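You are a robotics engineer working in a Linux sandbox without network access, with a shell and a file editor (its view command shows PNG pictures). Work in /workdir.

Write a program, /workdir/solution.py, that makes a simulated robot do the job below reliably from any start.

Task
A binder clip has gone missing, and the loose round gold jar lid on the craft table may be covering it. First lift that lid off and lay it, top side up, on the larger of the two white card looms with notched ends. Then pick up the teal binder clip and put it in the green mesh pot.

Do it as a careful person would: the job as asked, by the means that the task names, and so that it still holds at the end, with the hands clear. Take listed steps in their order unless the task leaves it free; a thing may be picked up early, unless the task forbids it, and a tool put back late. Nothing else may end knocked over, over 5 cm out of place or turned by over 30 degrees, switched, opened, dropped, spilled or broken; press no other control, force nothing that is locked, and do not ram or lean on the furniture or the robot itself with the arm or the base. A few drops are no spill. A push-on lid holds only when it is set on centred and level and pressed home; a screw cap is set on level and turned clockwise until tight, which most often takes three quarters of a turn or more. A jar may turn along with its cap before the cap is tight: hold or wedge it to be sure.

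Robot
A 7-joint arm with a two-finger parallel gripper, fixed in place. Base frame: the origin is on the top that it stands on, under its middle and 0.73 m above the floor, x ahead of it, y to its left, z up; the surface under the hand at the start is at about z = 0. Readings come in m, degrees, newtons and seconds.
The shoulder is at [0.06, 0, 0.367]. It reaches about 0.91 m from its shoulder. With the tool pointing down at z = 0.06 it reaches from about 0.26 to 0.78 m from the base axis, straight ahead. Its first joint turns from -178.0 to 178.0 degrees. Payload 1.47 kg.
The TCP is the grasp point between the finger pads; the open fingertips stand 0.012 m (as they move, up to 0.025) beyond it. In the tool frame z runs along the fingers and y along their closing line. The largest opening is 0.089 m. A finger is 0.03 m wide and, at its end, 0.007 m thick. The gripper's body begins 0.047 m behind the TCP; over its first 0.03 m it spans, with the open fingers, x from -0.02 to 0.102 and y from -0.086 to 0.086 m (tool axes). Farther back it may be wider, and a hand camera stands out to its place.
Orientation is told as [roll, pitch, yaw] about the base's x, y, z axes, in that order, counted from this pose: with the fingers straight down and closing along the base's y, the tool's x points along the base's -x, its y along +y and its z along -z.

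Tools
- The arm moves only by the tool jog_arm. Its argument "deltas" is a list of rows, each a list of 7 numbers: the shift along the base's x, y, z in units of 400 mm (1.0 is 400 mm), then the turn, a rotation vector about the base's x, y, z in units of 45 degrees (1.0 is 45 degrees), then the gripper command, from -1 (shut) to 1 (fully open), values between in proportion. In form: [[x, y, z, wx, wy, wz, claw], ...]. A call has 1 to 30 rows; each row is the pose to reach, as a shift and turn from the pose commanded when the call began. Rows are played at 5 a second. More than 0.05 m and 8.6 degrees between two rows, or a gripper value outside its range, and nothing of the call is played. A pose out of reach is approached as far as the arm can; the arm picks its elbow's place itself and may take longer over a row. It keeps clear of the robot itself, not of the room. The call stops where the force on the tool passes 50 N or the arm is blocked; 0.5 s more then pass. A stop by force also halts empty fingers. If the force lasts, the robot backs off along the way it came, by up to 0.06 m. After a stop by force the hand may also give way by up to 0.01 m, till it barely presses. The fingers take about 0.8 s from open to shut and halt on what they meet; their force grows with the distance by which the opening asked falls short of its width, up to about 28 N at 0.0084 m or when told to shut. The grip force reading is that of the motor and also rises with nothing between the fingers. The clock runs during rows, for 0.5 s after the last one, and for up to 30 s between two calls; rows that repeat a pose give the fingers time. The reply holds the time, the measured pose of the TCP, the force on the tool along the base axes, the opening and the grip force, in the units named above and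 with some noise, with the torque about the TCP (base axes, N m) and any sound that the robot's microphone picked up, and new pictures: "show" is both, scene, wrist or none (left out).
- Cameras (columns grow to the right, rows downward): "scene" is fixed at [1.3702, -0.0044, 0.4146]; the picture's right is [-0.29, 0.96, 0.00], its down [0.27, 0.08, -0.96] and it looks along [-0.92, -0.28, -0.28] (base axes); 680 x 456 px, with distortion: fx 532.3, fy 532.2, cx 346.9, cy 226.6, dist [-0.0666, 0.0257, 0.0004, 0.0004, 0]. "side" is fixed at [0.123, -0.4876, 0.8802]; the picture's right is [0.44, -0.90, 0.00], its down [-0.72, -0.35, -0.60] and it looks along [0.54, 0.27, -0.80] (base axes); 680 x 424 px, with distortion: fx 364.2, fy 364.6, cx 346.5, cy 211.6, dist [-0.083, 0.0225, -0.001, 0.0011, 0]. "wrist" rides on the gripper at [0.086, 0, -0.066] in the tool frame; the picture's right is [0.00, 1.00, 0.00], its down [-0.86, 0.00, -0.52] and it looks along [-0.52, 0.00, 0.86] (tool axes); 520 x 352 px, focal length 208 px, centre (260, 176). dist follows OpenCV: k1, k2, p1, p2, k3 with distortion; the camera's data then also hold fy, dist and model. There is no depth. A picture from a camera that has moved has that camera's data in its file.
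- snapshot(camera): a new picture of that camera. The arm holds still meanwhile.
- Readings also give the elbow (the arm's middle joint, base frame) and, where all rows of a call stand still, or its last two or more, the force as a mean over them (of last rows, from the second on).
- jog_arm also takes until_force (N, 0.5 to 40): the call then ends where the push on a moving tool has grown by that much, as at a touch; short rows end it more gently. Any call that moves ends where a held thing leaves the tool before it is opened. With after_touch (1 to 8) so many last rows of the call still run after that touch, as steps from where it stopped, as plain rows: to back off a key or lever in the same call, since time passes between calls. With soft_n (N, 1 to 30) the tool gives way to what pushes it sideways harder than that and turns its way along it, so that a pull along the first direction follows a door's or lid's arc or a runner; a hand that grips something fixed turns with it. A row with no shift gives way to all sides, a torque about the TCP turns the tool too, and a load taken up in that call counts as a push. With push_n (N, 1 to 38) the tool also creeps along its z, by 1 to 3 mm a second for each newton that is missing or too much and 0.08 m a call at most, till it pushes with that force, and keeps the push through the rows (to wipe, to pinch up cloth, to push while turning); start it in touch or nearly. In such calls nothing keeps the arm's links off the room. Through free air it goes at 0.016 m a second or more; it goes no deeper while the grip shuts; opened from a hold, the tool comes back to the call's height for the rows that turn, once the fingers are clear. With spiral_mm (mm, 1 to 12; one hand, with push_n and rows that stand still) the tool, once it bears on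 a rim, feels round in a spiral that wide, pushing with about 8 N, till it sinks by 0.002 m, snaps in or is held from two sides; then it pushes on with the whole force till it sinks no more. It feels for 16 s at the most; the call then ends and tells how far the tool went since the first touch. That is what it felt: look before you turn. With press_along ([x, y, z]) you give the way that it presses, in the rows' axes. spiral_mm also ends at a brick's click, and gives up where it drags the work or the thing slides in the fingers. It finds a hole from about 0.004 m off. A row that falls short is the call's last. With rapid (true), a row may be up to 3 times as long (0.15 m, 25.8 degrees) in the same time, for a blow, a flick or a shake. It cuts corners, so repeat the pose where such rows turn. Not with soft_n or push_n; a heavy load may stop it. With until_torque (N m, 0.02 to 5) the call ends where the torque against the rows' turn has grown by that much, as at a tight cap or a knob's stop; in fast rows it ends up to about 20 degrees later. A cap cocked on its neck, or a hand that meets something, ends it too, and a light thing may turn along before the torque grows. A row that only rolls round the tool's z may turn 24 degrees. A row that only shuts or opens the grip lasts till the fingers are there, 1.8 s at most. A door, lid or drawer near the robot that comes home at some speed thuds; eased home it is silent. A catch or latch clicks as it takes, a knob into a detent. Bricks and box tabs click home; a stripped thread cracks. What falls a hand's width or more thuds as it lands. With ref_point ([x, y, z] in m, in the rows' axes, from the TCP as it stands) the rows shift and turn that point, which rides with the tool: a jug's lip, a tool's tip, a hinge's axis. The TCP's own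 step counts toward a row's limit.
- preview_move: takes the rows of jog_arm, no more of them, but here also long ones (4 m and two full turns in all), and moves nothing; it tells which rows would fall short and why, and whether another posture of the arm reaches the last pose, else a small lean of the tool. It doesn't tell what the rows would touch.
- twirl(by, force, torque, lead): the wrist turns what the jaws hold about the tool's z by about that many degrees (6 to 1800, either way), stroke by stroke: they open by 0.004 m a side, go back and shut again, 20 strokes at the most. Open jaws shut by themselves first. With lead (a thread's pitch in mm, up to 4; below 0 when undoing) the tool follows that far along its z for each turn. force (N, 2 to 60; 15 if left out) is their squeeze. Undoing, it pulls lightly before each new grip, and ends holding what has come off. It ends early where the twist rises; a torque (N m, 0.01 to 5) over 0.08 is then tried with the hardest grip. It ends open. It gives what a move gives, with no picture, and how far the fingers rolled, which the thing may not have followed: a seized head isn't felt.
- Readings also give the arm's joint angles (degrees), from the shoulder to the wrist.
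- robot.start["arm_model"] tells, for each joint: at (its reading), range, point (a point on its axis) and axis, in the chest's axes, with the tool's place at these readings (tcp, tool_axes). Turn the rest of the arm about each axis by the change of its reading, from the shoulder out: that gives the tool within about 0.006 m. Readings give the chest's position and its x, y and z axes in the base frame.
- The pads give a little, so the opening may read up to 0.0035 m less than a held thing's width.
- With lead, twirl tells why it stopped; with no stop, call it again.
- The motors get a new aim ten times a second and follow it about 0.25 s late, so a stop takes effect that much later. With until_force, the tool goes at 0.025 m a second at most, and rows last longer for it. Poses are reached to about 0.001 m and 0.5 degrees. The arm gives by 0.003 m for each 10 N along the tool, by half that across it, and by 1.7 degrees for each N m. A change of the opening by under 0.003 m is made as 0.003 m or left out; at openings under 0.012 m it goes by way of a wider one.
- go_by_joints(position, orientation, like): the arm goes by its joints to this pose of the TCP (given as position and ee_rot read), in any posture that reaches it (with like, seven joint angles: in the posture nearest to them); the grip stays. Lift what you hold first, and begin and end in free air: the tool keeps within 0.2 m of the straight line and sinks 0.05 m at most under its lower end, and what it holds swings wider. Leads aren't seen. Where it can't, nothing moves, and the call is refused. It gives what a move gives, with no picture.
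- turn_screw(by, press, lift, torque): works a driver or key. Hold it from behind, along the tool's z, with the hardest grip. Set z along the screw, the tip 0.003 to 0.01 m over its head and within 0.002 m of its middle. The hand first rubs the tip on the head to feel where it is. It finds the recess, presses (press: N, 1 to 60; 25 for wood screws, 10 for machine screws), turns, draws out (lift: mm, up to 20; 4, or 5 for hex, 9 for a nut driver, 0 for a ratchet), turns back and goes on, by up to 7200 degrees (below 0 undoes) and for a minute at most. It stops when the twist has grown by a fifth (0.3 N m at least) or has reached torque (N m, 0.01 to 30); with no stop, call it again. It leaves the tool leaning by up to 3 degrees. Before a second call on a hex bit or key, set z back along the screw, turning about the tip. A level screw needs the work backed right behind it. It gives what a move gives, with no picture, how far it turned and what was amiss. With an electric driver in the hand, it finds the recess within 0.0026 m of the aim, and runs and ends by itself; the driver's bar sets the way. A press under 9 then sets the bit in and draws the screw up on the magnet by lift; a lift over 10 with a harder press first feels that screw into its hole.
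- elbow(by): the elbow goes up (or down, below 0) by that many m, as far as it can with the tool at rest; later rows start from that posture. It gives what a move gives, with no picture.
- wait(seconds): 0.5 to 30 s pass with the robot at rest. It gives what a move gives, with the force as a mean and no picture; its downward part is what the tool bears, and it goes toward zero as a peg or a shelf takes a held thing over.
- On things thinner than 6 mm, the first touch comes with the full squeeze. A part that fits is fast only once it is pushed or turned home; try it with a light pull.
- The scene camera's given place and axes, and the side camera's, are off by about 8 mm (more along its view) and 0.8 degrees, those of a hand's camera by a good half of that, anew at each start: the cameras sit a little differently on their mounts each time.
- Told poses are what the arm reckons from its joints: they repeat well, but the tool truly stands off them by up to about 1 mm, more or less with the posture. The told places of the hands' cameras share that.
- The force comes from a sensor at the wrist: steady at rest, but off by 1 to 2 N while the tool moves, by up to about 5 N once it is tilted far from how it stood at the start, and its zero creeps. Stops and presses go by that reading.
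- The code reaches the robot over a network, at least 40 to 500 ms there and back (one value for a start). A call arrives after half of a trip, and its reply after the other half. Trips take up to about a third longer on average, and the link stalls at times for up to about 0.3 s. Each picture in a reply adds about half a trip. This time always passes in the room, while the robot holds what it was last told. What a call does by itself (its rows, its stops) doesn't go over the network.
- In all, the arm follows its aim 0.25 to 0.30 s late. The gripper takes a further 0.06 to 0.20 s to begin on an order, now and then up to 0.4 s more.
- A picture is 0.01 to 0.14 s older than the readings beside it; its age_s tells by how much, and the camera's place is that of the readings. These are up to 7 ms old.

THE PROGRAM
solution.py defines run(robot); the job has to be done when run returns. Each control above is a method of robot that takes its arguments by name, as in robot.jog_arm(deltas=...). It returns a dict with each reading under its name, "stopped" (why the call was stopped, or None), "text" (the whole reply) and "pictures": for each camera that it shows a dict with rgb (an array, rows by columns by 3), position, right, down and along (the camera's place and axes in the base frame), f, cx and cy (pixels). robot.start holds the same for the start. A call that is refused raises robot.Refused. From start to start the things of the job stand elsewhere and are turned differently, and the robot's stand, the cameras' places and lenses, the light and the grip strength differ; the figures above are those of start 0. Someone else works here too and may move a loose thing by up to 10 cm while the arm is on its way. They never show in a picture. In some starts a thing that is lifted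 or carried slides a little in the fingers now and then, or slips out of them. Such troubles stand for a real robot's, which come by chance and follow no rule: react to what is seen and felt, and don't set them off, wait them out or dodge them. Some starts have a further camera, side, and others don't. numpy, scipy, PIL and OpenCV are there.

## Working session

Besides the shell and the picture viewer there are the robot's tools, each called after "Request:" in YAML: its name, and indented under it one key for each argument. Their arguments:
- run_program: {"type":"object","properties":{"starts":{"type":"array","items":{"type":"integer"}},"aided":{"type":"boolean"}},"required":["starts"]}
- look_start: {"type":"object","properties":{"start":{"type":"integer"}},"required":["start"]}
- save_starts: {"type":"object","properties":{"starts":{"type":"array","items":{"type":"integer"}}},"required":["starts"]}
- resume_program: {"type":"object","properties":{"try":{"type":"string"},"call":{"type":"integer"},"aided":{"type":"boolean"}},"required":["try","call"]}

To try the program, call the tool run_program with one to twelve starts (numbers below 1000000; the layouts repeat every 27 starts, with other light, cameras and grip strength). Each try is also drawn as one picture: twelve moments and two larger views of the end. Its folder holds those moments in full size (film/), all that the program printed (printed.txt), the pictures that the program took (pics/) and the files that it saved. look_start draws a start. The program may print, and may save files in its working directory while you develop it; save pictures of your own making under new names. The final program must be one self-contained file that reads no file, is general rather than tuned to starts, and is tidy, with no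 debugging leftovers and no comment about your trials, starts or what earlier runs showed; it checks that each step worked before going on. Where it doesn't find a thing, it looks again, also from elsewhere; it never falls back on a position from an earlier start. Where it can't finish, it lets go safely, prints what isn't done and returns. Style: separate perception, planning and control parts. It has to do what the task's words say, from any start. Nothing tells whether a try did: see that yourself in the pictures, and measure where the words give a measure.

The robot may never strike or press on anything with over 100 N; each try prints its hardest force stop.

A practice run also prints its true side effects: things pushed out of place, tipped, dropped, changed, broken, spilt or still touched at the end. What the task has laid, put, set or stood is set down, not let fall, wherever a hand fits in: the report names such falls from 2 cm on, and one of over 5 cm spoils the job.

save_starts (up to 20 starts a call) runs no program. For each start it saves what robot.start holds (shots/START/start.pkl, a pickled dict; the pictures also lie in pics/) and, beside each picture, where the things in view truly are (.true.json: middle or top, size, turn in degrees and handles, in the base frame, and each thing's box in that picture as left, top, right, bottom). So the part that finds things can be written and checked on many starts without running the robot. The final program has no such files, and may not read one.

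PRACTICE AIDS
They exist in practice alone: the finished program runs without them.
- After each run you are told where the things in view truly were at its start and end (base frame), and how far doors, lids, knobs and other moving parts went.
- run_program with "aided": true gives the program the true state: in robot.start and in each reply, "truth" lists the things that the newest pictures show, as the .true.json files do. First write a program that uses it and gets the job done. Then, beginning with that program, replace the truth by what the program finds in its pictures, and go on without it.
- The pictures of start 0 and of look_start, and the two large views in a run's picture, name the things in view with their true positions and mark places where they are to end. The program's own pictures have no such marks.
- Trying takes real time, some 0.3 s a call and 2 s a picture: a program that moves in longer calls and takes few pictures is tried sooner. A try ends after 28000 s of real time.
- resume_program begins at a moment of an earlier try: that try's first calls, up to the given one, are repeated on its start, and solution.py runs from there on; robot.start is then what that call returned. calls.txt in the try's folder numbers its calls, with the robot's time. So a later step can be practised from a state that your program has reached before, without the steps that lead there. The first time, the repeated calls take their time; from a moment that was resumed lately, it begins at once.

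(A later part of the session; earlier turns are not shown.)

View /workdir/v/a.png

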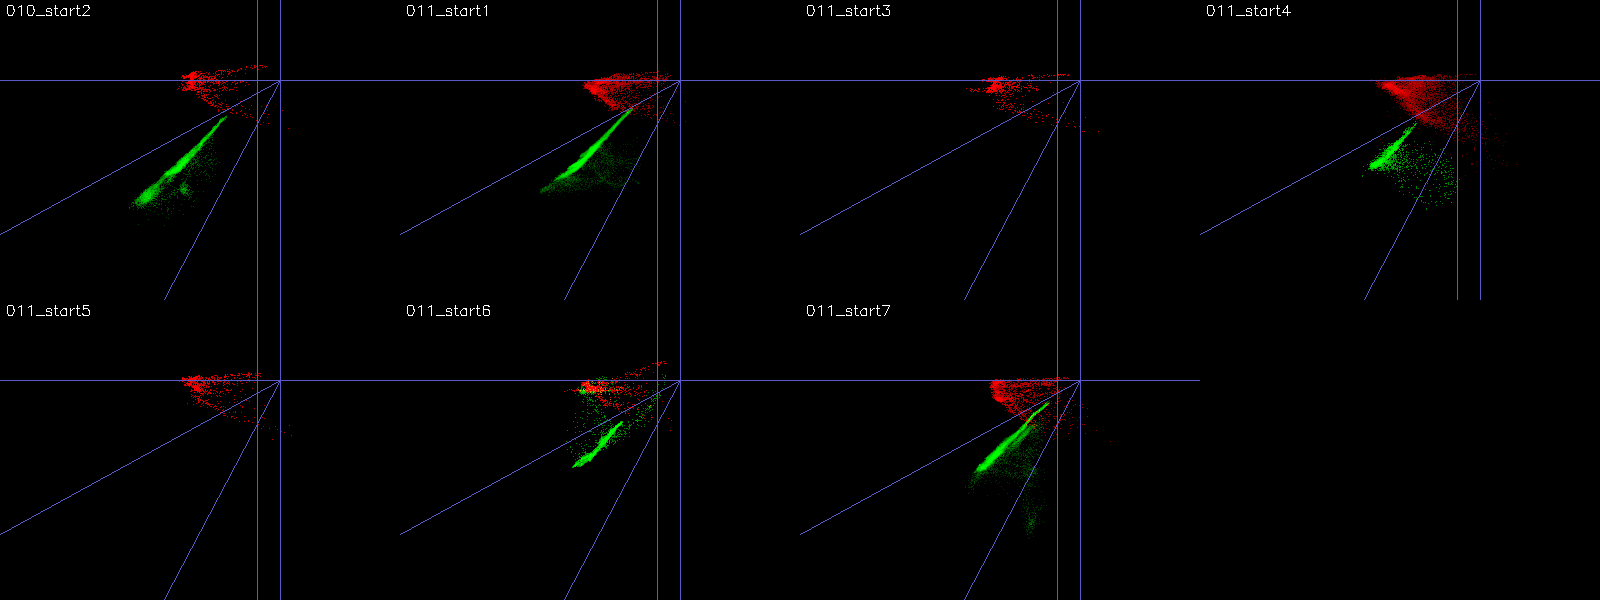

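```bash
cd /workdir && ls && cat build.sh && wc -l src/* && cat src/10_head.py src/20_perception.py
```

```text
build.sh
cache.py
crop.py
dev.py
ed.py
ex1.py
ex2.py
ex3.py
ex4.py
ex4lib.py
ex5.py
hook.py
lib0.py
lv.py
mont.py
ortho.py
pics
pv.py
runs
sheet.py
shots
solution.py
src
start0
t1.py
t10.py
t11.py
t12.py
t2.py
t3.py
t4.py
t5.py
t6.py
t7.py
t8.py
t9.py
v
#!/bin/sh
if [ "$1" = dev ]; then cat src/*.py $2 hook.py > solution.py; else cat src/*.py > solution.py; fi
python -c "import ast;ast.parse(open('solution.py').read())"; wc -l solution.py
   88 src/10_head.py
  531 src/20_perception.py
  260 src/30_planning.py
  107 src/40_control.py
  286 src/50_job.py
 1272 total
"""Lay the gold jar lid on the large card loom, then put the teal binder clip in the mesh pot.

The file has four parts: perception (pictures to things), planning (things to poses and
paths), control (poses to arm calls) and the job, which runs the steps and checks each one.
Lengths are in metres and angles in degrees, in the robot's base frame.
"""
from contextlib import suppress
from dataclasses import dataclass

import cv2
import numpy as np
from scipy import ndimage, optimize, sparse
from scipy.sparse.csgraph import dijkstra
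from scipy.spatial.transform import Rotation

UP = np.array([0.0, 0.0, 1.0])
TOOL_DOWN = np.diag([-1.0, 1.0, -1.0])

# The things of the job.
LID_RADIUS, LID_HEIGHT, LID_ROUNDING = 0.027, 0.015, 0.003
CLIP_WIDTH, CLIP_DEPTH, CLIP_HEIGHT, CLIP_HANDLE = 0.025, 0.0145, 0.010, 0.016
POT_RADIUS, POT_HEIGHT = 0.040, 0.098
LOOM_THICKNESS, LARGE_LOOM_MIN_AREA = 0.005, 0.026

# The hand, in the tool frame.
FULL_OPENING = 0.089
FINGER_HALF_WIDTH, FINGER_THICKNESS = 0.015, 0.007
CAMERA_MOUNT = np.array([0.086, 0.0, -0.066])


def unit(v):
    return v / np.linalg.norm(v)


def flat(p):
    return np.array([p[0], p[1], 0.0])


def heading(angle):
    return np.array([np.cos(np.radians(angle)), np.sin(np.radians(angle)), 0.0])


def azimuth(v):
    return float(np.degrees(np.arctan2(v[1], v[0])))


def angle_between(a, b):
    return float(np.degrees(np.arccos(np.clip(unit(a) @ unit(b), -1.0, 1.0))))


def turn(axis, angle):
    return Rotation.from_rotvec(unit(axis) * angle, degrees=True).as_matrix()


def ring(centre, radius, normal=UP, count=72):
    a = unit(np.cross([0.0, 1.0, 0.01], normal))
    t = np.linspace(0, 2 * np.pi, count, endpoint=False)
    return centre + radius * (np.outer(np.cos(t), a) + np.outer(np.sin(t), np.cross(normal, a)))


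def fingertip(opening):
    """How far the fingertips stand beyond the TCP: they swing forward on links as they shut."""
    return np.sqrt(0.055 ** 2 - (opening / 2 - 0.009) ** 2) - 0.030


def hand_parts(opening):
    """The hand as convex parts. Each is a pair of (x0, x1, y0, y1, z) cross-sections."""
    h, t, w = opening / 2, fingertip(opening), FINGER_HALF_WIDTH
    finger = [
        ((-w, w, h, h + FINGER_THICKNESS, t), (-w, w, h, h + FINGER_THICKNESS, t - 0.018)),
        ((-w, w, h, h + 0.013, t - 0.018), (-w, w, h, h + 0.014, t - 0.036)),
        ((-w, w, h, h + 0.016, t - 0.036), (-w, w, h / 2, h + 0.037, t - 0.058)),
        ((-w, w, h / 2, h + 0.037, t - 0.058), (-w, w, 0.0, h / 2 + 0.064, -0.062)),
    ]
    mirrored = [tuple((x0, x1, -y1, -y0, z) for x0, x1, y0, y1, z in part) for part in finger]
    body = [
        ((-0.022, 0.022, -0.050, 0.050, -0.047), (-0.040, 0.040, -0.052, 0.052, -0.150)),
        ((-0.058, -0.025, -0.018, 0.018, -0.072), (-0.062, -0.025, -0.018, 0.018, -0.115)),
        ((-0.042, 0.042, -0.042, 0.042, -0.150), (-0.048, 0.048, -0.048, 0.048, -0.290)),
    ]
    camera = [((0.074, 0.104, -0.016, 0.016, -0.056), (0.040, 0.114, -0.016, 0.016, -0.095))]
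    return finger + mirrored, body, camera


def part_corners(part):
    return np.array([(x, y, z) for x0, x1, y0, y1, z in part for x in (x0, x1) for y in (y0, y1)])


# ======================================================================================
# Perception
# ======================================================================================

WOOD_CHROMA = np.array([0.33, -0.49])       # ln(R/G), ln(B/G) of the table top in neutral light
DIRECTIONS = np.array([heading(a)[:2] for a in range(0, 360, 10)])


def disc(radius):
    return cv2.getStructuringElement(cv2.MORPH_ELLIPSE, (2 * radius + 1, 2 * radius + 1))


def grow(mask, radius):
    return cv2.dilate(mask.astype(np.uint8), disc(radius)).astype(bool)


def shrink(mask, radius):
    return cv2.erode(mask.astype(np.uint8), disc(radius)).astype(bool)


def blobs(mask, min_pixels):
    count, labels, stats, _ = cv2.connectedComponentsWithStats(mask.astype(np.uint8))
    return [labels == i for i in range(1, count) if stats[i, cv2.CC_STAT_AREA] >= min_pixels]


def pixels_of(mask):
    return np.argwhere(mask)[:, ::-1].astype(float)


def hull_mask(shape, pixels):
    mask = np.zeros(shape, np.uint8)
    cv2.fillConvexPoly(mask, cv2.convexHull(np.clip(pixels, -9000, 9000).round().astype(np.int32)), 1)
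    return mask.astype(bool)


def chroma_of(rgb):
    """ln(R/G), ln(B/G) and the green level of each pixel, lightly smoothed."""
    smooth = cv2.GaussianBlur(rgb.astype(np.float32), (0, 0), 0.7) + 2.0
    return np.log(smooth[..., 0] / smooth[..., 1]), np.log(smooth[..., 2] / smooth[..., 1]), smooth[..., 1]


def told_axes(picture):
    return np.column_stack([picture["right"], picture["down"], picture["along"]])


class HandCamera:
    """The hand camera's place on the tool and its colour cast, both calibrated from pictures."""

    def __init__(self, picture, tcp, tool_axes):
        self.told_mount = tool_axes.T @ (picture["position"] - tcp)
        self.told_axes = tool_axes.T @ told_axes(picture)
        self.mount, self.axes = self.told_mount, self.told_axes
        self.cast = np.zeros(2)

    def calibrate(self, pictures, opening):
        """Use pictures of different places, all taken with the same wide opening."""
        self._find_cast(pictures)
        return self._find_mount(pictures, opening)

    def _find_cast(self, pictures):
        u, v, level = np.concatenate([np.reshape(chroma_of(p["rgb"]), (3, -1)) for p in pictures], axis=1)
        warm = np.column_stack([u, v])[(u - v > 0.45) & (v < -0.2) & (level > 50)]
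        if len(warm):
            mode = np.median(warm, axis=0)
            for _ in range(5):
                distance = np.linalg.norm(warm - mode, axis=1)
                mode = warm[distance <= max(0.08, distance.min())].mean(axis=0)
            self.cast = mode - WOOD_CHROMA

    def _find_mount(self, pictures, opening):
        """Shift and turn the camera until both fingertips project onto their silhouettes."""
        brightest = np.max([p["rgb"].max(axis=2) for p in pictures], axis=0).astype(np.float32)
        brightest = cv2.resize(brightest, None, fx=4, fy=4, interpolation=cv2.INTER_LINEAR)
        lens = pictures[0]

        def project(points, error):
            axes = self.told_axes @ Rotation.from_rotvec(error[3:]).as_matrix()
            local = (points - self.told_mount - error[:3]) @ axes
            return lens["f"] * local[:, :2] / local[:, 2:] + (lens["cx"] - 0.5, lens["cy"] - 0.5)

        tips = []
        for side in (-1, 1):
            h, t, w = opening / 2, fingertip(opening), FINGER_HALF_WIDTH
            corners = np.array([(w, side * (h + FINGER_THICKNESS), t), (w, side * (h + 0.0016), t),
                                (w - 0.001, side * h, t - 0.0008), (-w + 0.0012, side * h, t - 0.0012)])
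            u, v = (4 * project(corners, np.zeros(6)).mean(axis=0)).astype(int)
            left, top = max(u - 240, 0), max(v - 240, 0)
            window = brightest[top:v + 240, left:u + 240]
            dark = window < np.mean(np.percentile(window, (10, 70)))
            parts = blobs(grow(shrink(dark, 6), 6), 3000)
            if not parts:
                return False
            seen = (pixels_of(max(parts, key=lambda part: part[-1].sum())) + (left, top) + 0.5) / 4 - 0.5
            towards = np.array([(-side * np.sin(a), -np.cos(a)) for a in np.radians(np.arange(-30, 100, 10))])
            tips.append((corners, towards, (seen @ towards.T).max(axis=0)))

        def misfit(error):
            edges = [(project(c, error) @ towards.T).max(axis=0) - seen for c, towards, seen in tips]
            return np.concatenate(edges + [error[:3] / 0.005, error[3:] / (0.0015, 0.0015, 0.005)])

        fit = optimize.least_squares(misfit, np.zeros(6), x_scale=0.003)
        if np.abs(fit.fun[:-6]).max() > 2.0:
            return False
        self.mount = self.told_mount + fit.x[:3]
        self.axes = self.told_axes @ Rotation.from_rotvec(fit.x[3:]).as_matrix()
        return True


class View:
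    """One picture of the hand camera: its geometry, and its pixels sorted by colour."""

    def __init__(self, picture, camera, opening):
        self.tool_axes = told_axes(picture) @ camera.told_axes.T
        self.tcp = picture["position"] - self.tool_axes @ camera.told_mount
        self.position = self.tcp + self.tool_axes @ camera.mount
        self.axes = self.tool_axes @ camera.axes
        self.focal, self.middle = picture["f"], np.array([picture["cx"], picture["cy"]]) - 0.5
        self.shape = picture["rgb"].shape[:2]
        self.hidden = self._hand_mask(opening)
        self._sort_colours(picture["rgb"], camera.cast)

    def project(self, points):
        local = (np.asarray(points) - self.position) @ self.axes
        return self.focal * local[..., :2] / np.maximum(local[..., 2:], 0.004) + self.middle

    def on_plane(self, pixels, height):
        slope = (np.asarray(pixels) - self.middle) / self.focal
        rays = slope @ self.axes[:, :2].T + self.axes[:, 2]
        return self.position + rays * (height - self.position[2]) / np.minimum(rays[..., 2:], -1e-3)

    def sample(self, image, points, outside=0):
        pixels = self.project(points).astype(np.float32).reshape(-1, np.shape(points)[-2], 2)
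        values = cv2.remap(image.astype(np.float32), pixels, None, cv2.INTER_LINEAR, borderValue=outside)
        return values.reshape(np.shape(points)[:-1])

    def shows(self, points):
        return self.sample(self.hidden, points, outside=1) < 0.5

    def silhouette(self, points):
        return hull_mask(self.shape, self.project(points))

    def share(self, mask, points):
        """The part of a shape's visible silhouette that a mask covers."""
        visible = self.silhouette(points) & ~self.hidden
        return (mask & visible).sum() / max(visible.sum(), 1)

    def _hand_mask(self, opening):
        fingers, body, _ = hand_parts(opening)
        mask = np.zeros(self.shape, bool)
        for part in fingers + body[:1]:
            mask |= self.silhouette(self.tcp + part_corners(part) @ self.tool_axes.T)
        return grow(mask, 2)

    def _sort_colours(self, rgb, cast):
        u, v, level = chroma_of(rgb)
        u, v = u - cast[0], v - cast[1]
        usable = ~self.hidden & (level > 22)
        self.brightness = np.log(level)
        along_wood = (u * WOOD_CHROMA[0] + v * WOOD_CHROMA[1]) / (WOOD_CHROMA @ WOOD_CHROMA)
        yellowness = -v - 1.5 * u
        wood = usable & (np.abs(yellowness) < 0.17) & (along_wood > 0.2) & (along_wood < 1.5)
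        wood_level = np.median(level[wood]) if wood.sum() > 2000 else 120.0
        self.glint = usable & (level > 1.2 * cv2.medianBlur(np.clip(level, 0, 255).astype(np.uint8), 15))
        gold = usable & (yellowness > 0.2) & (u > -0.02) & (v < -0.33)
        pale_gold = usable & (v < -0.16) & (u < -0.38 * v) & (u > -0.04) | (rgb[..., :2].min(axis=2) > 246)
        self.gold = gold | pale_gold & grow(shrink(gold, 2), 8)
        self.green = usable & (u < -0.17) & (v < 0.55 * u) & (v > 1.9 * u)
        teal = usable & (u < -0.11) & (v > 0.55 * u) & (v < -0.3 * u) & (level > 0.45 * wood_level)
        self.teal = teal | self.glint & (u < 0.02) & grow(shrink(teal, 1), 4)
        fine = self.brightness - cv2.GaussianBlur(self.brightness, (0, 0), 2.0)
        self.grain = cv2.GaussianBlur(np.abs(fine), (0, 0), 1.5)
        self.white = usable & (np.hypot(u, v) < 0.13) & (level > 0.95 * wood_level)
        self.smooth = self.grain < 0.022
        self.card = self.white & grow(shrink(self.white & self.smooth, 1), 5)
        self.table = wood & grow(shrink(wood & self.smooth & (level > 0.45 * wood_level), 1), 4)


class Outline:
    """The convex outline of a blob: how far it reaches in each direction of the picture."""

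    def __init__(self, view, blob, glare=False):
        self.view, self.blob = view, blob
        pixels = pixels_of(blob & ~shrink(blob, 1))
        reach = pixels @ DIRECTIONS.T
        self.reach = reach.max(axis=0) + 0.3
        blocked = grow(np.pad(view.hidden[1:-1, 1:-1], 1, constant_values=True) | glare & ~blob, 2)
        at_block = blocked[pixels[:, 1].astype(int), pixels[:, 0].astype(int)]
        self.whole = ~((reach > self.reach - 1.5) & at_block[:, None]).any(axis=0)
        self.middle = pixels_of(blob).mean(axis=0)

    def misfit(self, inner, outer, blur):
        """Pixels by which the outline leaves the band between two sets of model points."""
        least, most = ((self.view.project(p) @ DIRECTIONS.T).max(axis=0) + blur for p in (inner, outer))
        return np.maximum(self.reach - most, 0) - np.maximum(least - self.reach, 0) * self.whole


def fit_shape(outlines, shape, guess, spread):
    """Fit shape(parameters) -> (inner, outer) points to outlines. Gives parameters and misfit in m."""
    middle = shape(np.array(guess))[1].mean(axis=0)
    pixel = np.array([np.linalg.norm(middle - o.view.position) / o.view.focal for o in outlines])
    noise = np.maximum(pixel, 0.0009)
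    guess, spread = np.append(guess, 0.0), np.append(spread, 0.25)

    def misfit(steps):
        values = guess + steps * spread
        inner, outer = shape(values[:-1])
        edges = np.array([o.misfit(inner, outer, values[-1]) for o in outlines])
        return np.append(edges * (pixel / noise)[:, None], steps)

    fit = optimize.least_squares(misfit, np.zeros(len(guess)), loss="soft_l1", max_nfev=40)
    errors = np.abs(fit.fun[:-len(guess)]).reshape(len(outlines), -1).mean(axis=1)
    return (guess + fit.x * spread)[:-1], float(np.max(errors * noise))


def top_outline(view, blob, height):
    """Centre, long side, short side and heading of the long side, of a blob lying at a height."""
    points = view.on_plane(pixels_of(blob), height)[:, :2]
    (x, y), (a, b), angle = cv2.minAreaRect(1000 * points.astype(np.float32))
    return np.array([x / 1000, y / 1000, height]), max(a, b) / 1000, min(a, b) / 1000, angle + 90 * (b > a)


def solidity(blob):
    return blob.sum() / hull_mask(blob.shape, pixels_of(blob)).sum()


@dataclass
class Lid:
    centre: np.ndarray
    normal: np.ndarray
    misfit: float = 0.0

    @property
    def tilt(self):
        return angle_between(self.normal, UP)

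    def _ring(self, radius, depth):
        return ring(self.centre + (LID_HEIGHT / 2 - depth) * self.normal, radius, self.normal, 36)

    def points(self, depth=LID_HEIGHT):
        return np.vstack([self._ring(LID_RADIUS - 0.7 * LID_ROUNDING, 0.0),
                          self._ring(LID_RADIUS, LID_ROUNDING), self._ring(LID_RADIUS, depth)])

    def extent(self):
        return self.points()

    def likeness(self, view):
        """Near 1 for a lid: it is gold all over, and its top is smooth."""
        return min(view.share(view.gold, self.points()), view.share(view.smooth, self._ring(0.018, 0.0)) + 0.3)

    @staticmethod
    def candidates(view):
        for blob in blobs(grow(shrink(view.gold, 1), 1), 80):
            centre, long, short, _ = top_outline(view, blob, 0.02)
            beside_green = (view.green & grow(blob, 3)).sum() > 0.06 * blob.sum()
            if 0.036 < long < 0.11 and short > 0.028 and solidity(blob) > 0.6 and not beside_green:
                yield centre, Outline(view, blob, view.glint)

    @staticmethod
    def fit(outlines, near):
        def lid_at(p):
            return Lid(p[:3], unit(np.array([p[3], p[4], 1.0])))

        values, misfit = fit_shape(outlines, lambda p: (lid_at(p).points(0.7 * LID_HEIGHT), lid_at(p).points()),
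                                   [near[0], near[1], 0.012, 0, 0], [0.03, 0.03, 0.008, 0.4, 0.4])
        lid = lid_at(values)
        lid.misfit = misfit
        return lid if misfit < 0.0013 and -0.002 < lid.centre[2] < 0.06 else None


@dataclass
class Pot:
    centre: np.ndarray
    misfit: float = 0.0

    @property
    def mouth(self):
        return flat(self.centre) + POT_HEIGHT * UP

    def points(self):
        return np.vstack([ring(self.mouth, POT_RADIUS), ring(flat(self.centre), POT_RADIUS)])

    @staticmethod
    def candidates(view):
        for joined in blobs(grow(view.green, 3), 300):
            blob = joined & view.green
            centre, long, short, _ = top_outline(view, blob, POT_HEIGHT / 2)
            if blob.sum() > 120 and 0.06 < long < 0.3 and short > 0.05:
                yield centre, Outline(view, blob)

    @staticmethod
    def fit(outlines, near):
        def whole(p):
            points = Pot(np.append(p, 0.0)).points()
            return points, points

        def without_thin_rim(p):
            return ring(np.append(p, 0.0), 0.9 * POT_RADIUS), whole(p)[0]

        for shape in (whole, without_thin_rim):
            values, misfit = fit_shape(outlines, shape, near[:2], [0.1, 0.1])
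            if misfit < 0.002:
                return Pot(np.append(values, POT_HEIGHT / 2), misfit)
        return None

    def likeness(self, view):
        """Near 1 for a pot: there is green all round its rim."""
        rim = ring(self.mouth, POT_RADIUS - 0.001)
        shown = view.shows(rim)
        return float((view.sample(grow(view.green, 3), rim) * shown).sum() / max(shown.sum(), 0.6 * len(rim)))

    def gap(self, points):
        """How far points stay from the pot, taken as a solid."""
        beside = np.linalg.norm((points - self.centre)[..., :2], axis=-1) - POT_RADIUS
        return np.maximum(beside, points[..., 2] - POT_HEIGHT)

    def holds_clip(self, view):
        """Whether a clip's worth of teal shows on the pot's floor."""
        floor = ring(flat(self.centre) + 0.012 * UP, POT_RADIUS - 0.003)
        inside = view.silhouette(floor)
        share = max((b.sum() for b in blobs(view.teal & inside, 1)), default=0) / max(inside.sum(), 1)
        return share > 0.012


@dataclass
class Clip:
    centre: np.ndarray          # of the wedge-shaped body
    yaw: float                  # heading from the jaws to the handles
    misfit: float = 0.0

    @property
    def base(self):
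        return self.centre[2] - CLIP_HEIGHT / 2

    def _points(self, profile):
        back, across = heading(self.yaw), heading(self.yaw + 90)
        return np.array([self.centre + a * back + side * w * across + (z - CLIP_HEIGHT / 2) * UP
                         for a, w, z in profile for side in (-1, 1)])

    def points(self):
        d, w = CLIP_DEPTH / 2, CLIP_WIDTH / 2
        return self._points([(-d, w, 0.0), (-d, w, 0.0025), (d - 0.003, w, CLIP_HEIGHT), (d, w, 0.0)])

    def handles(self):
        """The tips of the two wire handles: one lies on the table and one slopes upward."""
        tip = CLIP_DEPTH / 2 + CLIP_HANDLE
        return self._points([(tip, 0.006, 0.0), (tip - 0.006, 0.006, 2 * CLIP_HEIGHT)])

    def extent(self):
        return np.vstack([self.points(), self.handles()])

    def likeness(self, view):
        """Near 1 for a clip: teal fills its body and ends at its edges."""
        body = view.silhouette(self.points())
        around = grow(body, 6) & ~view.hidden
        return (view.teal & body).sum() / max(((view.teal | body) & around).sum(), 1)

    @staticmethod
    def shows_at(view, points):
        return (view.teal & grow(view.silhouette(points), 12)).sum() > 40

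    def handle_evidence(self, view):
        """How much fine detail shows where the handles should be."""
        tips, body = self.handles(), np.array([self.centre])
        place = view.silhouette(np.vstack([tips, (tips + body) / 2])) & ~view.hidden
        place &= ~grow(view.silhouette(self.points()), 3)
        return float(np.minimum(view.grain[place], 0.08).mean()) if place.any() else 0.02

    @staticmethod
    def candidates(view):
        for joined in blobs(grow(view.teal, 2), 60):
            blob = joined & view.teal
            centre, long, short, _ = top_outline(view, blob, CLIP_HEIGHT / 2)
            beside_green = (view.green & grow(blob, 4)).sum() > 1.2 * blob.sum()
            if 0.012 < long < 0.042 and 0.006 < short < 0.028 and solidity(blob) > 0.5 and not beside_green:
                yield centre, Outline(view, blob)

    @staticmethod
    def fit(outlines, near):
        def shape(p):
            points = Clip(p[:3], p[3]).points()
            return points, points

        width_heading = top_outline(outlines[-1].view, outlines[-1].blob, CLIP_HEIGHT / 2)[3]
        fits = [fit_shape(outlines, shape, [near[0], near[1], CLIP_HEIGHT / 2, width_heading + side],
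                          [0.03, 0.03, 0.004, 30.0]) for side in (-90, 90)]
        clips = [Clip(values[:3], values[3], misfit) for values, misfit in fits]
        clip = max(clips, key=lambda c: np.mean([c.handle_evidence(o.view) for o in outlines]) - 20 * c.misfit)
        return clip if clip.misfit < 0.004 else None


@dataclass
class Loom:
    centre: np.ndarray
    yaw: float
    size: np.ndarray            # along and across the yaw
    notches: float = 0.0        # strength of the regular ripple along its most rippled side

    @property
    def area(self):
        return float(np.prod(self.size))

    @property
    def is_large(self):
        return LARGE_LOOM_MIN_AREA < self.area < 3 * LARGE_LOOM_MIN_AREA and self.size.min() > 0.12

    @property
    def axes(self):
        return np.column_stack([heading(self.yaw), heading(self.yaw + 90)])

    def margin(self, points):
        """How far points lie inside its edges."""
        return (self.size / 2 - np.abs((points - self.centre) @ self.axes)).min(axis=-1)

    def ends(self):
        """The middles of the two short sides, the one nearer to the robot first."""
        half = self.axes[:, np.argmax(self.size)] * self.size.max() / 2
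        return sorted((self.centre - half, self.centre + half), key=np.linalg.norm)

    def carries(self, lid):
        return self.margin(lid.centre) > LID_RADIUS and lid.tilt < 20 and lid.centre[2] < 0.021

    def free_spot(self, view, lid):
        """A place near its middle with room for the lid, clear of its edges and of what lies on it."""
        a, b = np.meshgrid(*(np.arange(-s / 2, s / 2, 0.002) for s in self.size))
        points = self.centre + np.stack([a, b], axis=-1) @ self.axes.T
        clear = view.sample(view.white & view.smooth | grow(view.silhouette(lid.points()), 6), points) > 0.5
        room = 0.002 * ndimage.distance_transform_edt(np.pad(shrink(grow(clear, 1), 1), 1))[1:-1, 1:-1]
        score = np.minimum(room, LID_RADIUS + 0.012) - 0.1 * np.hypot(a, b)
        score -= self.margin(points) < LID_RADIUS + 0.015
        return points.reshape(-1, 3)[np.argmax(score)]

    @staticmethod
    def cards(view):
        """Every white rectangular card that a view shows, notched or not."""
        joined = shrink(grow(view.card, 3), 3)
        cards = [Loom._fit(view, blob) for blob in blobs(grow(shrink(joined, 4), 4), 700)]
        return [card for card in cards if card]

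    @staticmethod
    def _fit(view, blob):
        rim = blob & ~shrink(blob, 1)
        points = view.on_plane(pixels_of(rim), LOOM_THICKNESS)
        middle = points.mean(axis=0)
        steps = np.arange(-0.3, 0.3, 0.001)

        def profile(angle):
            counts = np.histogram((points - middle) @ heading(angle), np.append(steps, 0.3) - 0.0005)[0]
            return ndimage.gaussian_filter1d(counts.astype(float), 1.5)

        yaw = max(np.arange(0, 90, 0.5), key=lambda a: (profile(a) ** 2 + profile(a + 90) ** 2).sum())
        sides = np.array([[steps[np.argmax(profile(a) * (sign * steps > 0.02))] for sign in (-1, 1)]
                          for a in (yaw, yaw + 90)])
        loom = Loom(middle, yaw, sides[:, 1] - sides[:, 0])
        loom.centre = middle + loom.axes @ sides.mean(axis=1)
        if loom.size.min() < 0.06 or np.hypot(*loom.centre[:2]) > 1.0:
            return None
        loom.notches = max(loom._ripple(view, axis, sign, inset) for axis in (0, 1) for sign in (-1, 1)
                           for inset in (-0.001, 0.001, 0.003))
        return loom

    def _ripple(self, view, axis, sign, inset):
        along = np.arange(-0.5, 0.5, 0.001 / self.size[1 - axis]) * self.size[1 - axis]
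        line = (self.centre + sign * (self.size[axis] / 2 - inset) * self.axes[:, axis]
                + np.outer(along, self.axes[:, 1 - axis]))
        level = view.sample(view.brightness, line)
        ripple = np.clip(level - ndimage.gaussian_filter1d(level, 5), -0.08, 0.08) * view.shows(line)
        waves = np.exp(2j * np.pi * np.outer(np.arange(60, 160), along))
        strength = 2 * np.abs(waves @ ripple) / len(along)
        return strength.max() - 2 * np.median(strength)


def find_all(kind, view):
    """Every thing of a kind that one view shows, the best fitting first."""
    things = [kind.fit([outline], centre) for centre, outline in kind.candidates(view)]
    return sorted((t for t in things if t and np.hypot(*t.centre[:2]) < 1.15), key=lambda t: t.misfit)


def measure(kind, views, near, radius):
    """The thing of a kind closest to a place, fitted to all these views at once."""
    outlines = []
    for view in views:
        found = [(np.linalg.norm((c - near)[:2]), c, o) for c, o in kind.candidates(view)]
        distance, centre, outline = min(found, key=lambda f: f[0], default=(np.inf, None, None))
        if distance > radius:
            return None
        outlines.append(outline)
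    return kind.fit(outlines, centre)




class Terrain:
    """A map of the table top: where it is bare, and about how high the things on it stand."""

    CELL, TALLEST = 0.004, 0.07
    UNSEEN, TABLE, CARD, THING = range(4)

    def __init__(self):
        self.corner = np.array([-0.6, -1.1])
        x, y = np.meshgrid(np.arange(-0.6, 1.1, self.CELL), np.arange(-1.1, 0.7, self.CELL), indexing="ij")
        self.points = np.stack([x, y, 0 * x], axis=-1)
        self.kind = np.full(x.shape, self.UNSEEN, np.uint8)
        self.pot = None

    def add(self, view, target=None):
        """Enter a view. The target's outline, given as points, is entered as bare table."""
        kind = np.select([view.hidden, view.table, view.card], [self.UNSEEN, self.TABLE, self.CARD], self.THING)
        if target is not None:
            kind[grow(view.silhouette(target), 4) & ~view.hidden] = self.TABLE
        if self.pot:
            kind[grow(view.silhouette(self.pot.points()), 3)] = self.UNSEEN
        pixels = view.project(self.points).astype(np.float32)
        seen = cv2.remap(kind.astype(np.uint8), pixels, None, cv2.INTER_NEAREST, borderValue=self.UNSEEN)
        steep = np.linalg.norm((self.points - view.position)[..., :2], axis=-1) < 0.85 * view.position[2]
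        fresh = (seen != self.UNSEEN) & (steep | (self.kind == self.UNSEEN))
        self.kind[fresh] = seen[fresh]

    @property
    def cluttered(self):
        return np.isin(self.kind, (self.THING, self.UNSEEN))

    def heights(self):
        """Loose things are taken to be as high as they are wide. The pot is not in this map."""
        heights = np.where(self.kind == self.TABLE, 0.0, LOOM_THICKNESS)
        for radius in range(1, 10):
            heights[grow(shrink(self.cluttered, radius), radius)] = min(2 * radius * self.CELL, self.TALLEST)
        return heights

    def cells(self, points):
        index = np.round((points[..., :2] - self.corner) / self.CELL).astype(int)
        return tuple(np.moveaxis(np.clip(index, 0, np.array(self.kind.shape) - 1), -1, 0))
```

```bash
cd /workdir && cat src/30_planning.py src/40_control.py
```

```text
# ======================================================================================
# Planning
# ======================================================================================

SHOULDER = np.array([0.06, 0.0, 0.367])
ARM_LENGTH, WRIST_BEHIND, WRIST_ASIDE = 0.6489, 0.2468, 0.076
TRAVEL_HEIGHT = POT_HEIGHT + 0.05           # at this TCP height the whole hand clears the pot
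MAY_BE_MOVED = 0.10                         # how far someone may shift a loose thing


def bearing(point):
    return azimuth(point - SHOULDER)


def radius_of(point):
    return np.linalg.norm((point - SHOULDER)[..., :2], axis=-1)


@dataclass
class Pose:
    position: np.ndarray
    axes: np.ndarray

    def to_base(self, points):
        return self.position + points @ self.axes.T

    def to_tool(self, points):
        return (points - self.position) @ self.axes

    def raised(self, by):
        return Pose(self.position + by * UP, self.axes)

    def at_least(self, height):
        return self.raised(max(height - self.position[2], 0.0))

    def angle_to(self, other):
        return float(np.degrees(Rotation.from_matrix(other.axes @ self.axes.T).magnitude()))

    @property
    def reachable(self):
        wrist = self.position - WRIST_BEHIND * self.axes[:, 2] - SHOULDER
        along = wrist @ self.axes[:, 2]
        aside = np.linalg.norm(wrist - along * self.axes[:, 2]) - WRIST_ASIDE
        return np.hypot(along, aside) < ARM_LENGTH - 0.004

    @property
    def spin(self):
        """How far the wrist is rolled from having the camera on the side away from the robot."""
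        return angle_between(self.axes[:, 1], heading(bearing(self.position) - 90))

    def leaned_into_reach(self):
        side = heading(bearing(self.position) - 90)
        poses = (Pose(self.position, turn(side, lean) @ self.axes) for lean in range(60))
        return next((pose for pose in poses if pose.reachable), self)


def tool_axes(front, lean):
    """The fingers point down and lean toward a heading, and the camera is on that side too."""
    out, c, s = heading(front), np.cos(np.radians(lean)), np.sin(np.radians(lean))
    return np.column_stack([c * out + s * UP, heading(front - 90), s * out - c * UP])


def blend_axes(start, goal, share, position):
    """An orientation between those of two poses, counted from the arm's own bearing."""
    a, b = (turn(UP, -bearing(pose.position)) @ pose.axes for pose in (start, goal))
    change = Rotation.from_matrix(b @ a.T).as_rotvec()
    return turn(UP, bearing(position)) @ Rotation.from_rotvec(share * change).as_matrix() @ a


def hand_points(opening):
    """Points that fill the hand, in the tool frame."""
    fingers, body, camera = hand_parts(opening)
    points = []
    for parts, spacing in ((fingers, 0.006), (body + camera, 0.014)):
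        for first, last in parts:
            for x0, x1, y0, y1, z in np.linspace(first, last, int(abs(first[4] - last[4]) / spacing) + 2):
                points += [(x, y, z) for x in np.linspace(x0, x1, int((x1 - x0) / spacing) + 2)
                           for y in np.linspace(y0, y1, int((y1 - y0) / spacing) + 2)]
    return np.array(points)


def view_pose(target, height=TRAVEL_HEIGHT, inward=0.03, aside=0.0, least_lean=20):
    """The pose with the TCP at a height and the camera nearly over a target."""
    camera = target - inward * heading(bearing(target)) + aside * heading(bearing(target) + 90)
    for lean in range(least_lean, 60):
        axes = tool_axes(bearing(camera), lean)
        pose = Pose(flat(camera - axes @ CAMERA_MOUNT) + height * UP, axes)
        if pose.reachable:
            break
    return pose


def sweep_poses(bearings, radius, height):
    return [view_pose(SHOULDER + radius * heading(b), height, inward=0.0, least_lean=28) for b in bearings]


def travel_path(start, goal):
    """Straight up, round the robot above everything on the table, and straight down."""
    first, last = start.at_least(TRAVEL_HEIGHT), goal.at_least(TRAVEL_HEIGHT)
    ends = [(bearing(p.position), radius_of(p.position), p.position[2]) for p in (first, last)]
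    path = [first.leaned_into_reach()]
    for share in np.linspace(0, 1, int(abs(ends[1][0] - ends[0][0]) / 12) + 3)[1:]:
        angle, radius, height = (1 - share) * np.array(ends[0]) + share * np.array(ends[1])
        position = flat(SHOULDER) + radius * heading(angle) + height * UP
        path.append(Pose(position, blend_axes(first, last, share, position)).leaned_into_reach())
    return path + [goal]


class Clearance:
    """Scores poses of the hand against the terrain."""

    def __init__(self, terrain):
        self.terrain, self.heights = terrain, terrain.heights()

    def cost(self, pose, hand, floor):
        """Infinite if the arm or the pot rules the pose out, else how much of the hand meets things."""
        if not pose.reachable or pose.spin > 140:
            return np.inf
        points = pose.to_base(hand)
        if points[hand[:, 2] < -0.045, 2].min() < floor + 0.008:
            return np.inf
        if self.terrain.pot and self.terrain.pot.gap(points).min() < 0.007:
            return np.inf
        depth = self.heights[self.terrain.cells(points)] - np.maximum(points[:, 2], LOOM_THICKNESS)
        return float(np.clip(depth / 0.02, 0, 1).sum())


@dataclass
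class Grip:
    """One way for the fingers to take a thing."""
    centre: np.ndarray          # of the place to squeeze, on the surface under it
    front: float                # heading of the camera's side; the fingers close across it
    width: float
    opening: float
    bite: float                 # height over the fingers' lowest corner at which the pads should bear
    slack: float                # room left under the shut fingers
    hover: float                # height from which to take the last look
    cost: float

    def pose(self, lean):
        """The open hand, touching the surface, with the thing in the middle of what the pads cover."""
        axes, slope = tool_axes(self.front, lean), np.tan(np.radians(max(abs(lean), 0.01)))
        side = 1.0 if lean >= 0 else -1.0
        lead = (min(self.bite / slope, 2 * FINGER_HALF_WIDTH) - self.bite * slope) / 2
        corner = np.array([-side * FINGER_HALF_WIDTH, 0.0, fingertip(self.width)])
        position = self.centre - side * lead * heading(self.front) - axes @ corner
        return Pose(position, axes).raised(-self.finger_drop(axes))

    def finger_drop(self, axes):
        """How far the fingertips sink while they shut."""
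        return (fingertip(self.opening) - fingertip(self.width)) * axes[2, 2]


def lid_grips(lid):
    """Across any diameter; a tilted lid is best taken across its level one."""
    floor = max(lid.points()[:, 2].min(), 0.0)
    for offset in range(0, 360, 10):
        yield Grip(flat(lid.centre) + floor * UP, azimuth(lid.normal) + offset, 2 * LID_RADIUS,
                   2 * LID_RADIUS + 0.014, bite=0.008, slack=0.002, hover=0.045,
                   cost=2.0 * max(lid.tilt - 5, 0) * abs(np.sin(np.radians(offset))))


def clip_grips(clip):
    """Best across the width of the body; squeezed from other sides, it turns until it is held."""
    for offset in range(0, 360, 15):
        front, askew = clip.yaw + offset, abs(np.sin(np.radians(offset)))
        across = (clip.extent() - clip.centre) @ heading(front + 90)
        centre = flat(clip.centre) + (across.max() + across.min()) / 2 * heading(front + 90)
        width = float(np.ptp(across))
        yield Grip(centre + max(clip.base, 0.0) * UP, front, width, width + 0.015,
                   bite=0.0035, slack=0.0007, hover=0.03, cost=10.0 * (askew > 0.01) + 20.0 * askew)


def plan_grasp(grips, terrain, failed, keep=None):
    """The best grip and its pose. Headings that failed are avoided; one already taken up is kept."""
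    clearance, options = Clearance(terrain), []
    for grip in grips:
        hand = np.vstack([hand_points(grip.opening + 0.002), hand_points(grip.width)])
        cost = grip.cost + 25.0 * sum(abs(heading(grip.front) @ heading(f)) > 0.96 for f in failed)
        for lean in range(-48, 61, 2):
            pose = grip.pose(lean)
            comfort = 0.1 * abs(lean - 8) + 0.04 * pose.spin + (0.1 * pose.angle_to(keep) if keep else 0.0)
            options.append((cost + comfort + clearance.cost(pose, hand, grip.centre[2]) / 2, grip, pose))
    cost, grip, pose = min(options, key=lambda option: option[0])
    return (grip, pose) if np.isfinite(cost) else (None, None)


def plan_set_down(held, load, opening, spot, terrain):
    """The pose that stands the load on a spot, turned only about the vertical from how it is held."""
    clearance, hand, options = Clearance(terrain), hand_points(opening), []
    for angle in range(-180, 180, 10):
        axes = turn(UP, angle) @ held.axes
        hanging = load @ axes.T
        pose = Pose(spot - flat(hanging.mean(axis=0)) - hanging[:, 2].min() * UP, axes)
        options.append((clearance.cost(pose, hand, spot[2]) + 0.06 * abs(angle) + 0.03 * pose.spin, pose))
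    cost, pose = min(options, key=lambda option: option[0])
    return pose if np.isfinite(cost) else None


def plan_release(pot, load, opening):
    """The pose that takes the load deepest into the pot, coming straight down clear of the rim."""
    points = np.vstack([hand_points(opening), load])
    shifts = np.outer(np.arange(-0.025, 0.025, 0.001), heading(bearing(pot.centre)))
    for lean in range(4, 60, 2):
        axes = tool_axes(bearing(pot.centre), lean)
        placed = points @ axes.T + shifts[:, None]
        over_rim = np.linalg.norm(placed[..., :2], axis=-1) > POT_RADIUS - 0.003
        heights = ndimage.maximum_filter1d(-np.where(over_rim, placed[..., 2], 1.0).min(axis=1), 7)
        best = np.argmin(ndimage.gaussian_filter1d(heights, 1.5))
        pose = Pose(pot.mouth + shifts[best] + heights[best] * UP, axes)
        if pose.reachable and pose.at_least(TRAVEL_HEIGHT).reachable:
            return pose
    return None


def cheapest_route(cost, start, goal):
    """Dijkstra's shortest way over a grid of costs, as rows of cell indices."""
    index = np.arange(cost.size).reshape(cost.shape)
    pairs = [(index[:-1], index[1:], 1.0), (index[:, :-1], index[:, 1:], 1.0),
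             (index[:-1, :-1], index[1:, 1:], 2 ** 0.5), (index[:-1, 1:], index[1:, :-1], 2 ** 0.5)]
    a, b = (np.concatenate([pair[i].ravel() for pair in pairs]) for i in (0, 1))
    lengths = np.concatenate([np.full(pair[0].size, pair[2]) for pair in pairs])
    graph = sparse.csr_matrix((lengths * (cost.flat[a] + cost.flat[b]), (a, b)), shape=(cost.size, cost.size))
    _, towards_goal = dijkstra(graph, directed=False, indices=index[goal], return_predecessors=True)
    route = [index[start]]
    while route[-1] != index[goal]:
        route.append(towards_goal[route[-1]])
    return np.column_stack(np.unravel_index(route, cost.shape))


def carry_path(terrain, start, goal, load, opening):
    """A way that keeps the load low over clear ground, where a slip does least harm."""
    stride = 3
    cell, places = stride * terrain.CELL, terrain.points[::stride, ::stride]
    heights = ndimage.maximum_filter(terrain.heights(), stride)[::stride, ::stride]
    heights[terrain.pot.gap(places) < MAY_BE_MOVED] = POT_HEIGHT

    # The TCP height that each place needs, for a hand that may be turned any way round.
    points = np.vstack([hand_points(opening), load])
    points = np.vstack([points @ start.axes.T, points @ goal.axes.T])
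    spread = np.linalg.norm(points[:, :2], axis=1) + cell / 2
    distance = cell * np.hypot(*np.mgrid[-15:16, -15:16])
    underside = np.where(spread >= distance[..., None], points[:, 2], 1.0).min(axis=-1)
    needed = ndimage.grey_dilation(heights, structure=-underside) + 0.018

    clutter = ndimage.gaussian_filter(terrain.cluttered.astype(float), 0.03 / terrain.CELL)[::stride, ::stride]
    stretch = np.maximum(np.abs(radius_of(places) - 0.5) - 0.17, 0.0)
    ends = [tuple(i // stride for i in terrain.cells(pose.position + cell / 3)) for pose in (start, goal)]
    route = cheapest_route(1 + 30 * (needed - needed.min()) + 6 * clutter + 30 * stretch, *ends)

    track = np.vstack([flat(start.position), places[tuple(route[1:-1].T)], flat(goal.position)])
    track[1:-1] = ndimage.uniform_filter1d(track, 3, axis=0)[1:-1]
    along = np.concatenate([[0.0], np.cumsum(np.linalg.norm(np.diff(track, axis=0), axis=1))])
    lowest = needed[tuple(i // stride for i in terrain.cells(track + cell / 3))]
    lowest[0], lowest[-1] = max(lowest[0], start.position[2]), max(lowest[-1], goal.position[2])
    track[:, 2] = (lowest - 1.5 * np.abs(along[:, None] - along)).max(axis=1)
    shares = along / along[-1] if along[-1] else np.linspace(0, 1, len(along))
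    return [Pose(p, blend_axes(start, goal, share, p)).leaned_into_reach() for p, share in zip(track, shares)]


# ======================================================================================
# Control
# ======================================================================================

class Setback(Exception):
    """A step did not work out, and may be tried again."""


class Arm:
    """Moves the arm through poses and works the fingers."""

    ROWS_PER_CALL, SHIFT_UNIT, TURN_UNIT = 30, 0.4, 45.0

    def __init__(self, robot):
        self.robot, self.reading = robot, robot.start
        self.opening = FULL_OPENING
        self.holding = False

    @property
    def pose(self):
        turned = Rotation.from_euler("xyz", self.reading["ee_rot"], degrees=True).as_matrix()
        return Pose(np.array(self.reading["position"], float), turned @ TOOL_DOWN)

    @property
    def width(self):
        return self.reading["width"]

    def picture(self):
        return self.robot.snapshot(camera="wrist")["pictures"]["wrist"]

    def take_posture(self, pose):
        """Go to a pose by the joints, with the elbow up and the wrist unrolled."""
        angles = Rotation.from_matrix(pose.axes @ TOOL_DOWN).as_euler("xyz", degrees=True)
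        self.reading = self.robot.go_by_joints(position=pose.position.tolist(), orientation=angles.tolist(),
                                               like=[bearing(pose.position), 0, 0, 100, 0, 50, 0])

    def follow(self, path, step=0.03):
        """Go through poses in free air."""
        stopped = self._play(self._subdivide(path, step))
        if stopped:
            raise Setback(f"the arm was stopped ({stopped})")

    def travel(self, goal):
        self.follow(travel_path(self.pose, goal))

    def feel(self, goal, step=0.005):
        """Go slowly to a pose, or until the hand or its load touches something. True at a touch."""
        return bool(self._play(self._subdivide([goal], step), until_force=2.0))

    def touch_down(self, expected):
        """Come down gently until a surface is felt. Gives how much higher than expected that was."""
        if self.pose.position[2] > expected.position[2] + 0.008:
            self.feel(expected.raised(0.007))
        for _ in range(2):
            self.feel(expected.raised(-0.018), step=0.002)
            excess = self.pose.position[2] - expected.position[2]
            if excess < 0.004:
                break
        return excess

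    def set_opening(self, opening):
        self.opening, self.holding = min(opening, FULL_OPENING), False
        self._jog([np.zeros(6)] * 2)

    def shut(self, least, most):
        """Shut the fingers and check that they stop at a width that suits the thing."""
        self.set_opening(0.0)
        self.holding = self.width > 0.0015
        if not least < self.width < most:
            raise Setback(f"the fingers shut to {1000 * self.width:.0f} mm")

    def _subdivide(self, path, step):
        """Poses evenly spread along a path, near enough to each other for one row each."""
        path = [self.pose] + list(path)
        rows = np.cumsum([0.0] + [max(np.linalg.norm(b.position - a.position) / step, a.angle_to(b) / 6.0, 1e-6)
                                  for a, b in zip(path, path[1:])])
        poses = []
        for row in np.linspace(0, rows[-1], int(np.ceil(rows[-1])) + 1)[1:]:
            i = min(np.searchsorted(rows, row), len(path) - 1)
            a, b, share = path[i - 1], path[i], (row - rows[i - 1]) / (rows[i] - rows[i - 1])
            change = Rotation.from_rotvec(share * Rotation.from_matrix(b.axes @ a.axes.T).as_rotvec())
            poses.append(Pose(a.position + share * (b.position - a.position), change.as_matrix() @ a.axes))
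        return poses

    def _play(self, poses, **options):
        """Play poses as rows. Gives the reason if a call was stopped."""
        for first in range(0, len(poses), self.ROWS_PER_CALL):
            batch, now = poses[first:first + self.ROWS_PER_CALL], self.pose
            stopped = self._jog([np.concatenate([
                (pose.position - now.position) / self.SHIFT_UNIT,
                Rotation.from_matrix(pose.axes @ now.axes.T).as_rotvec(degrees=True) / self.TURN_UNIT])
                for pose in batch], **options)
            if self.holding and (self.width < 0.001 or "left the tool" in (stopped or "")):
                self.holding = False
                raise Setback("the thing slipped out of the fingers")
            if stopped:
                return stopped
            if np.linalg.norm(self.pose.position - batch[-1].position) > 0.008:
                raise Setback("the arm fell short of a pose")
        return None

    def _jog(self, moves, **options):
        claw = 2 * self.opening / FULL_OPENING - 1
        self.reading = self.robot.jog_arm(deltas=[[*map(float, move), float(claw)] for move in moves], **options)
        return self.reading["stopped"]
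```

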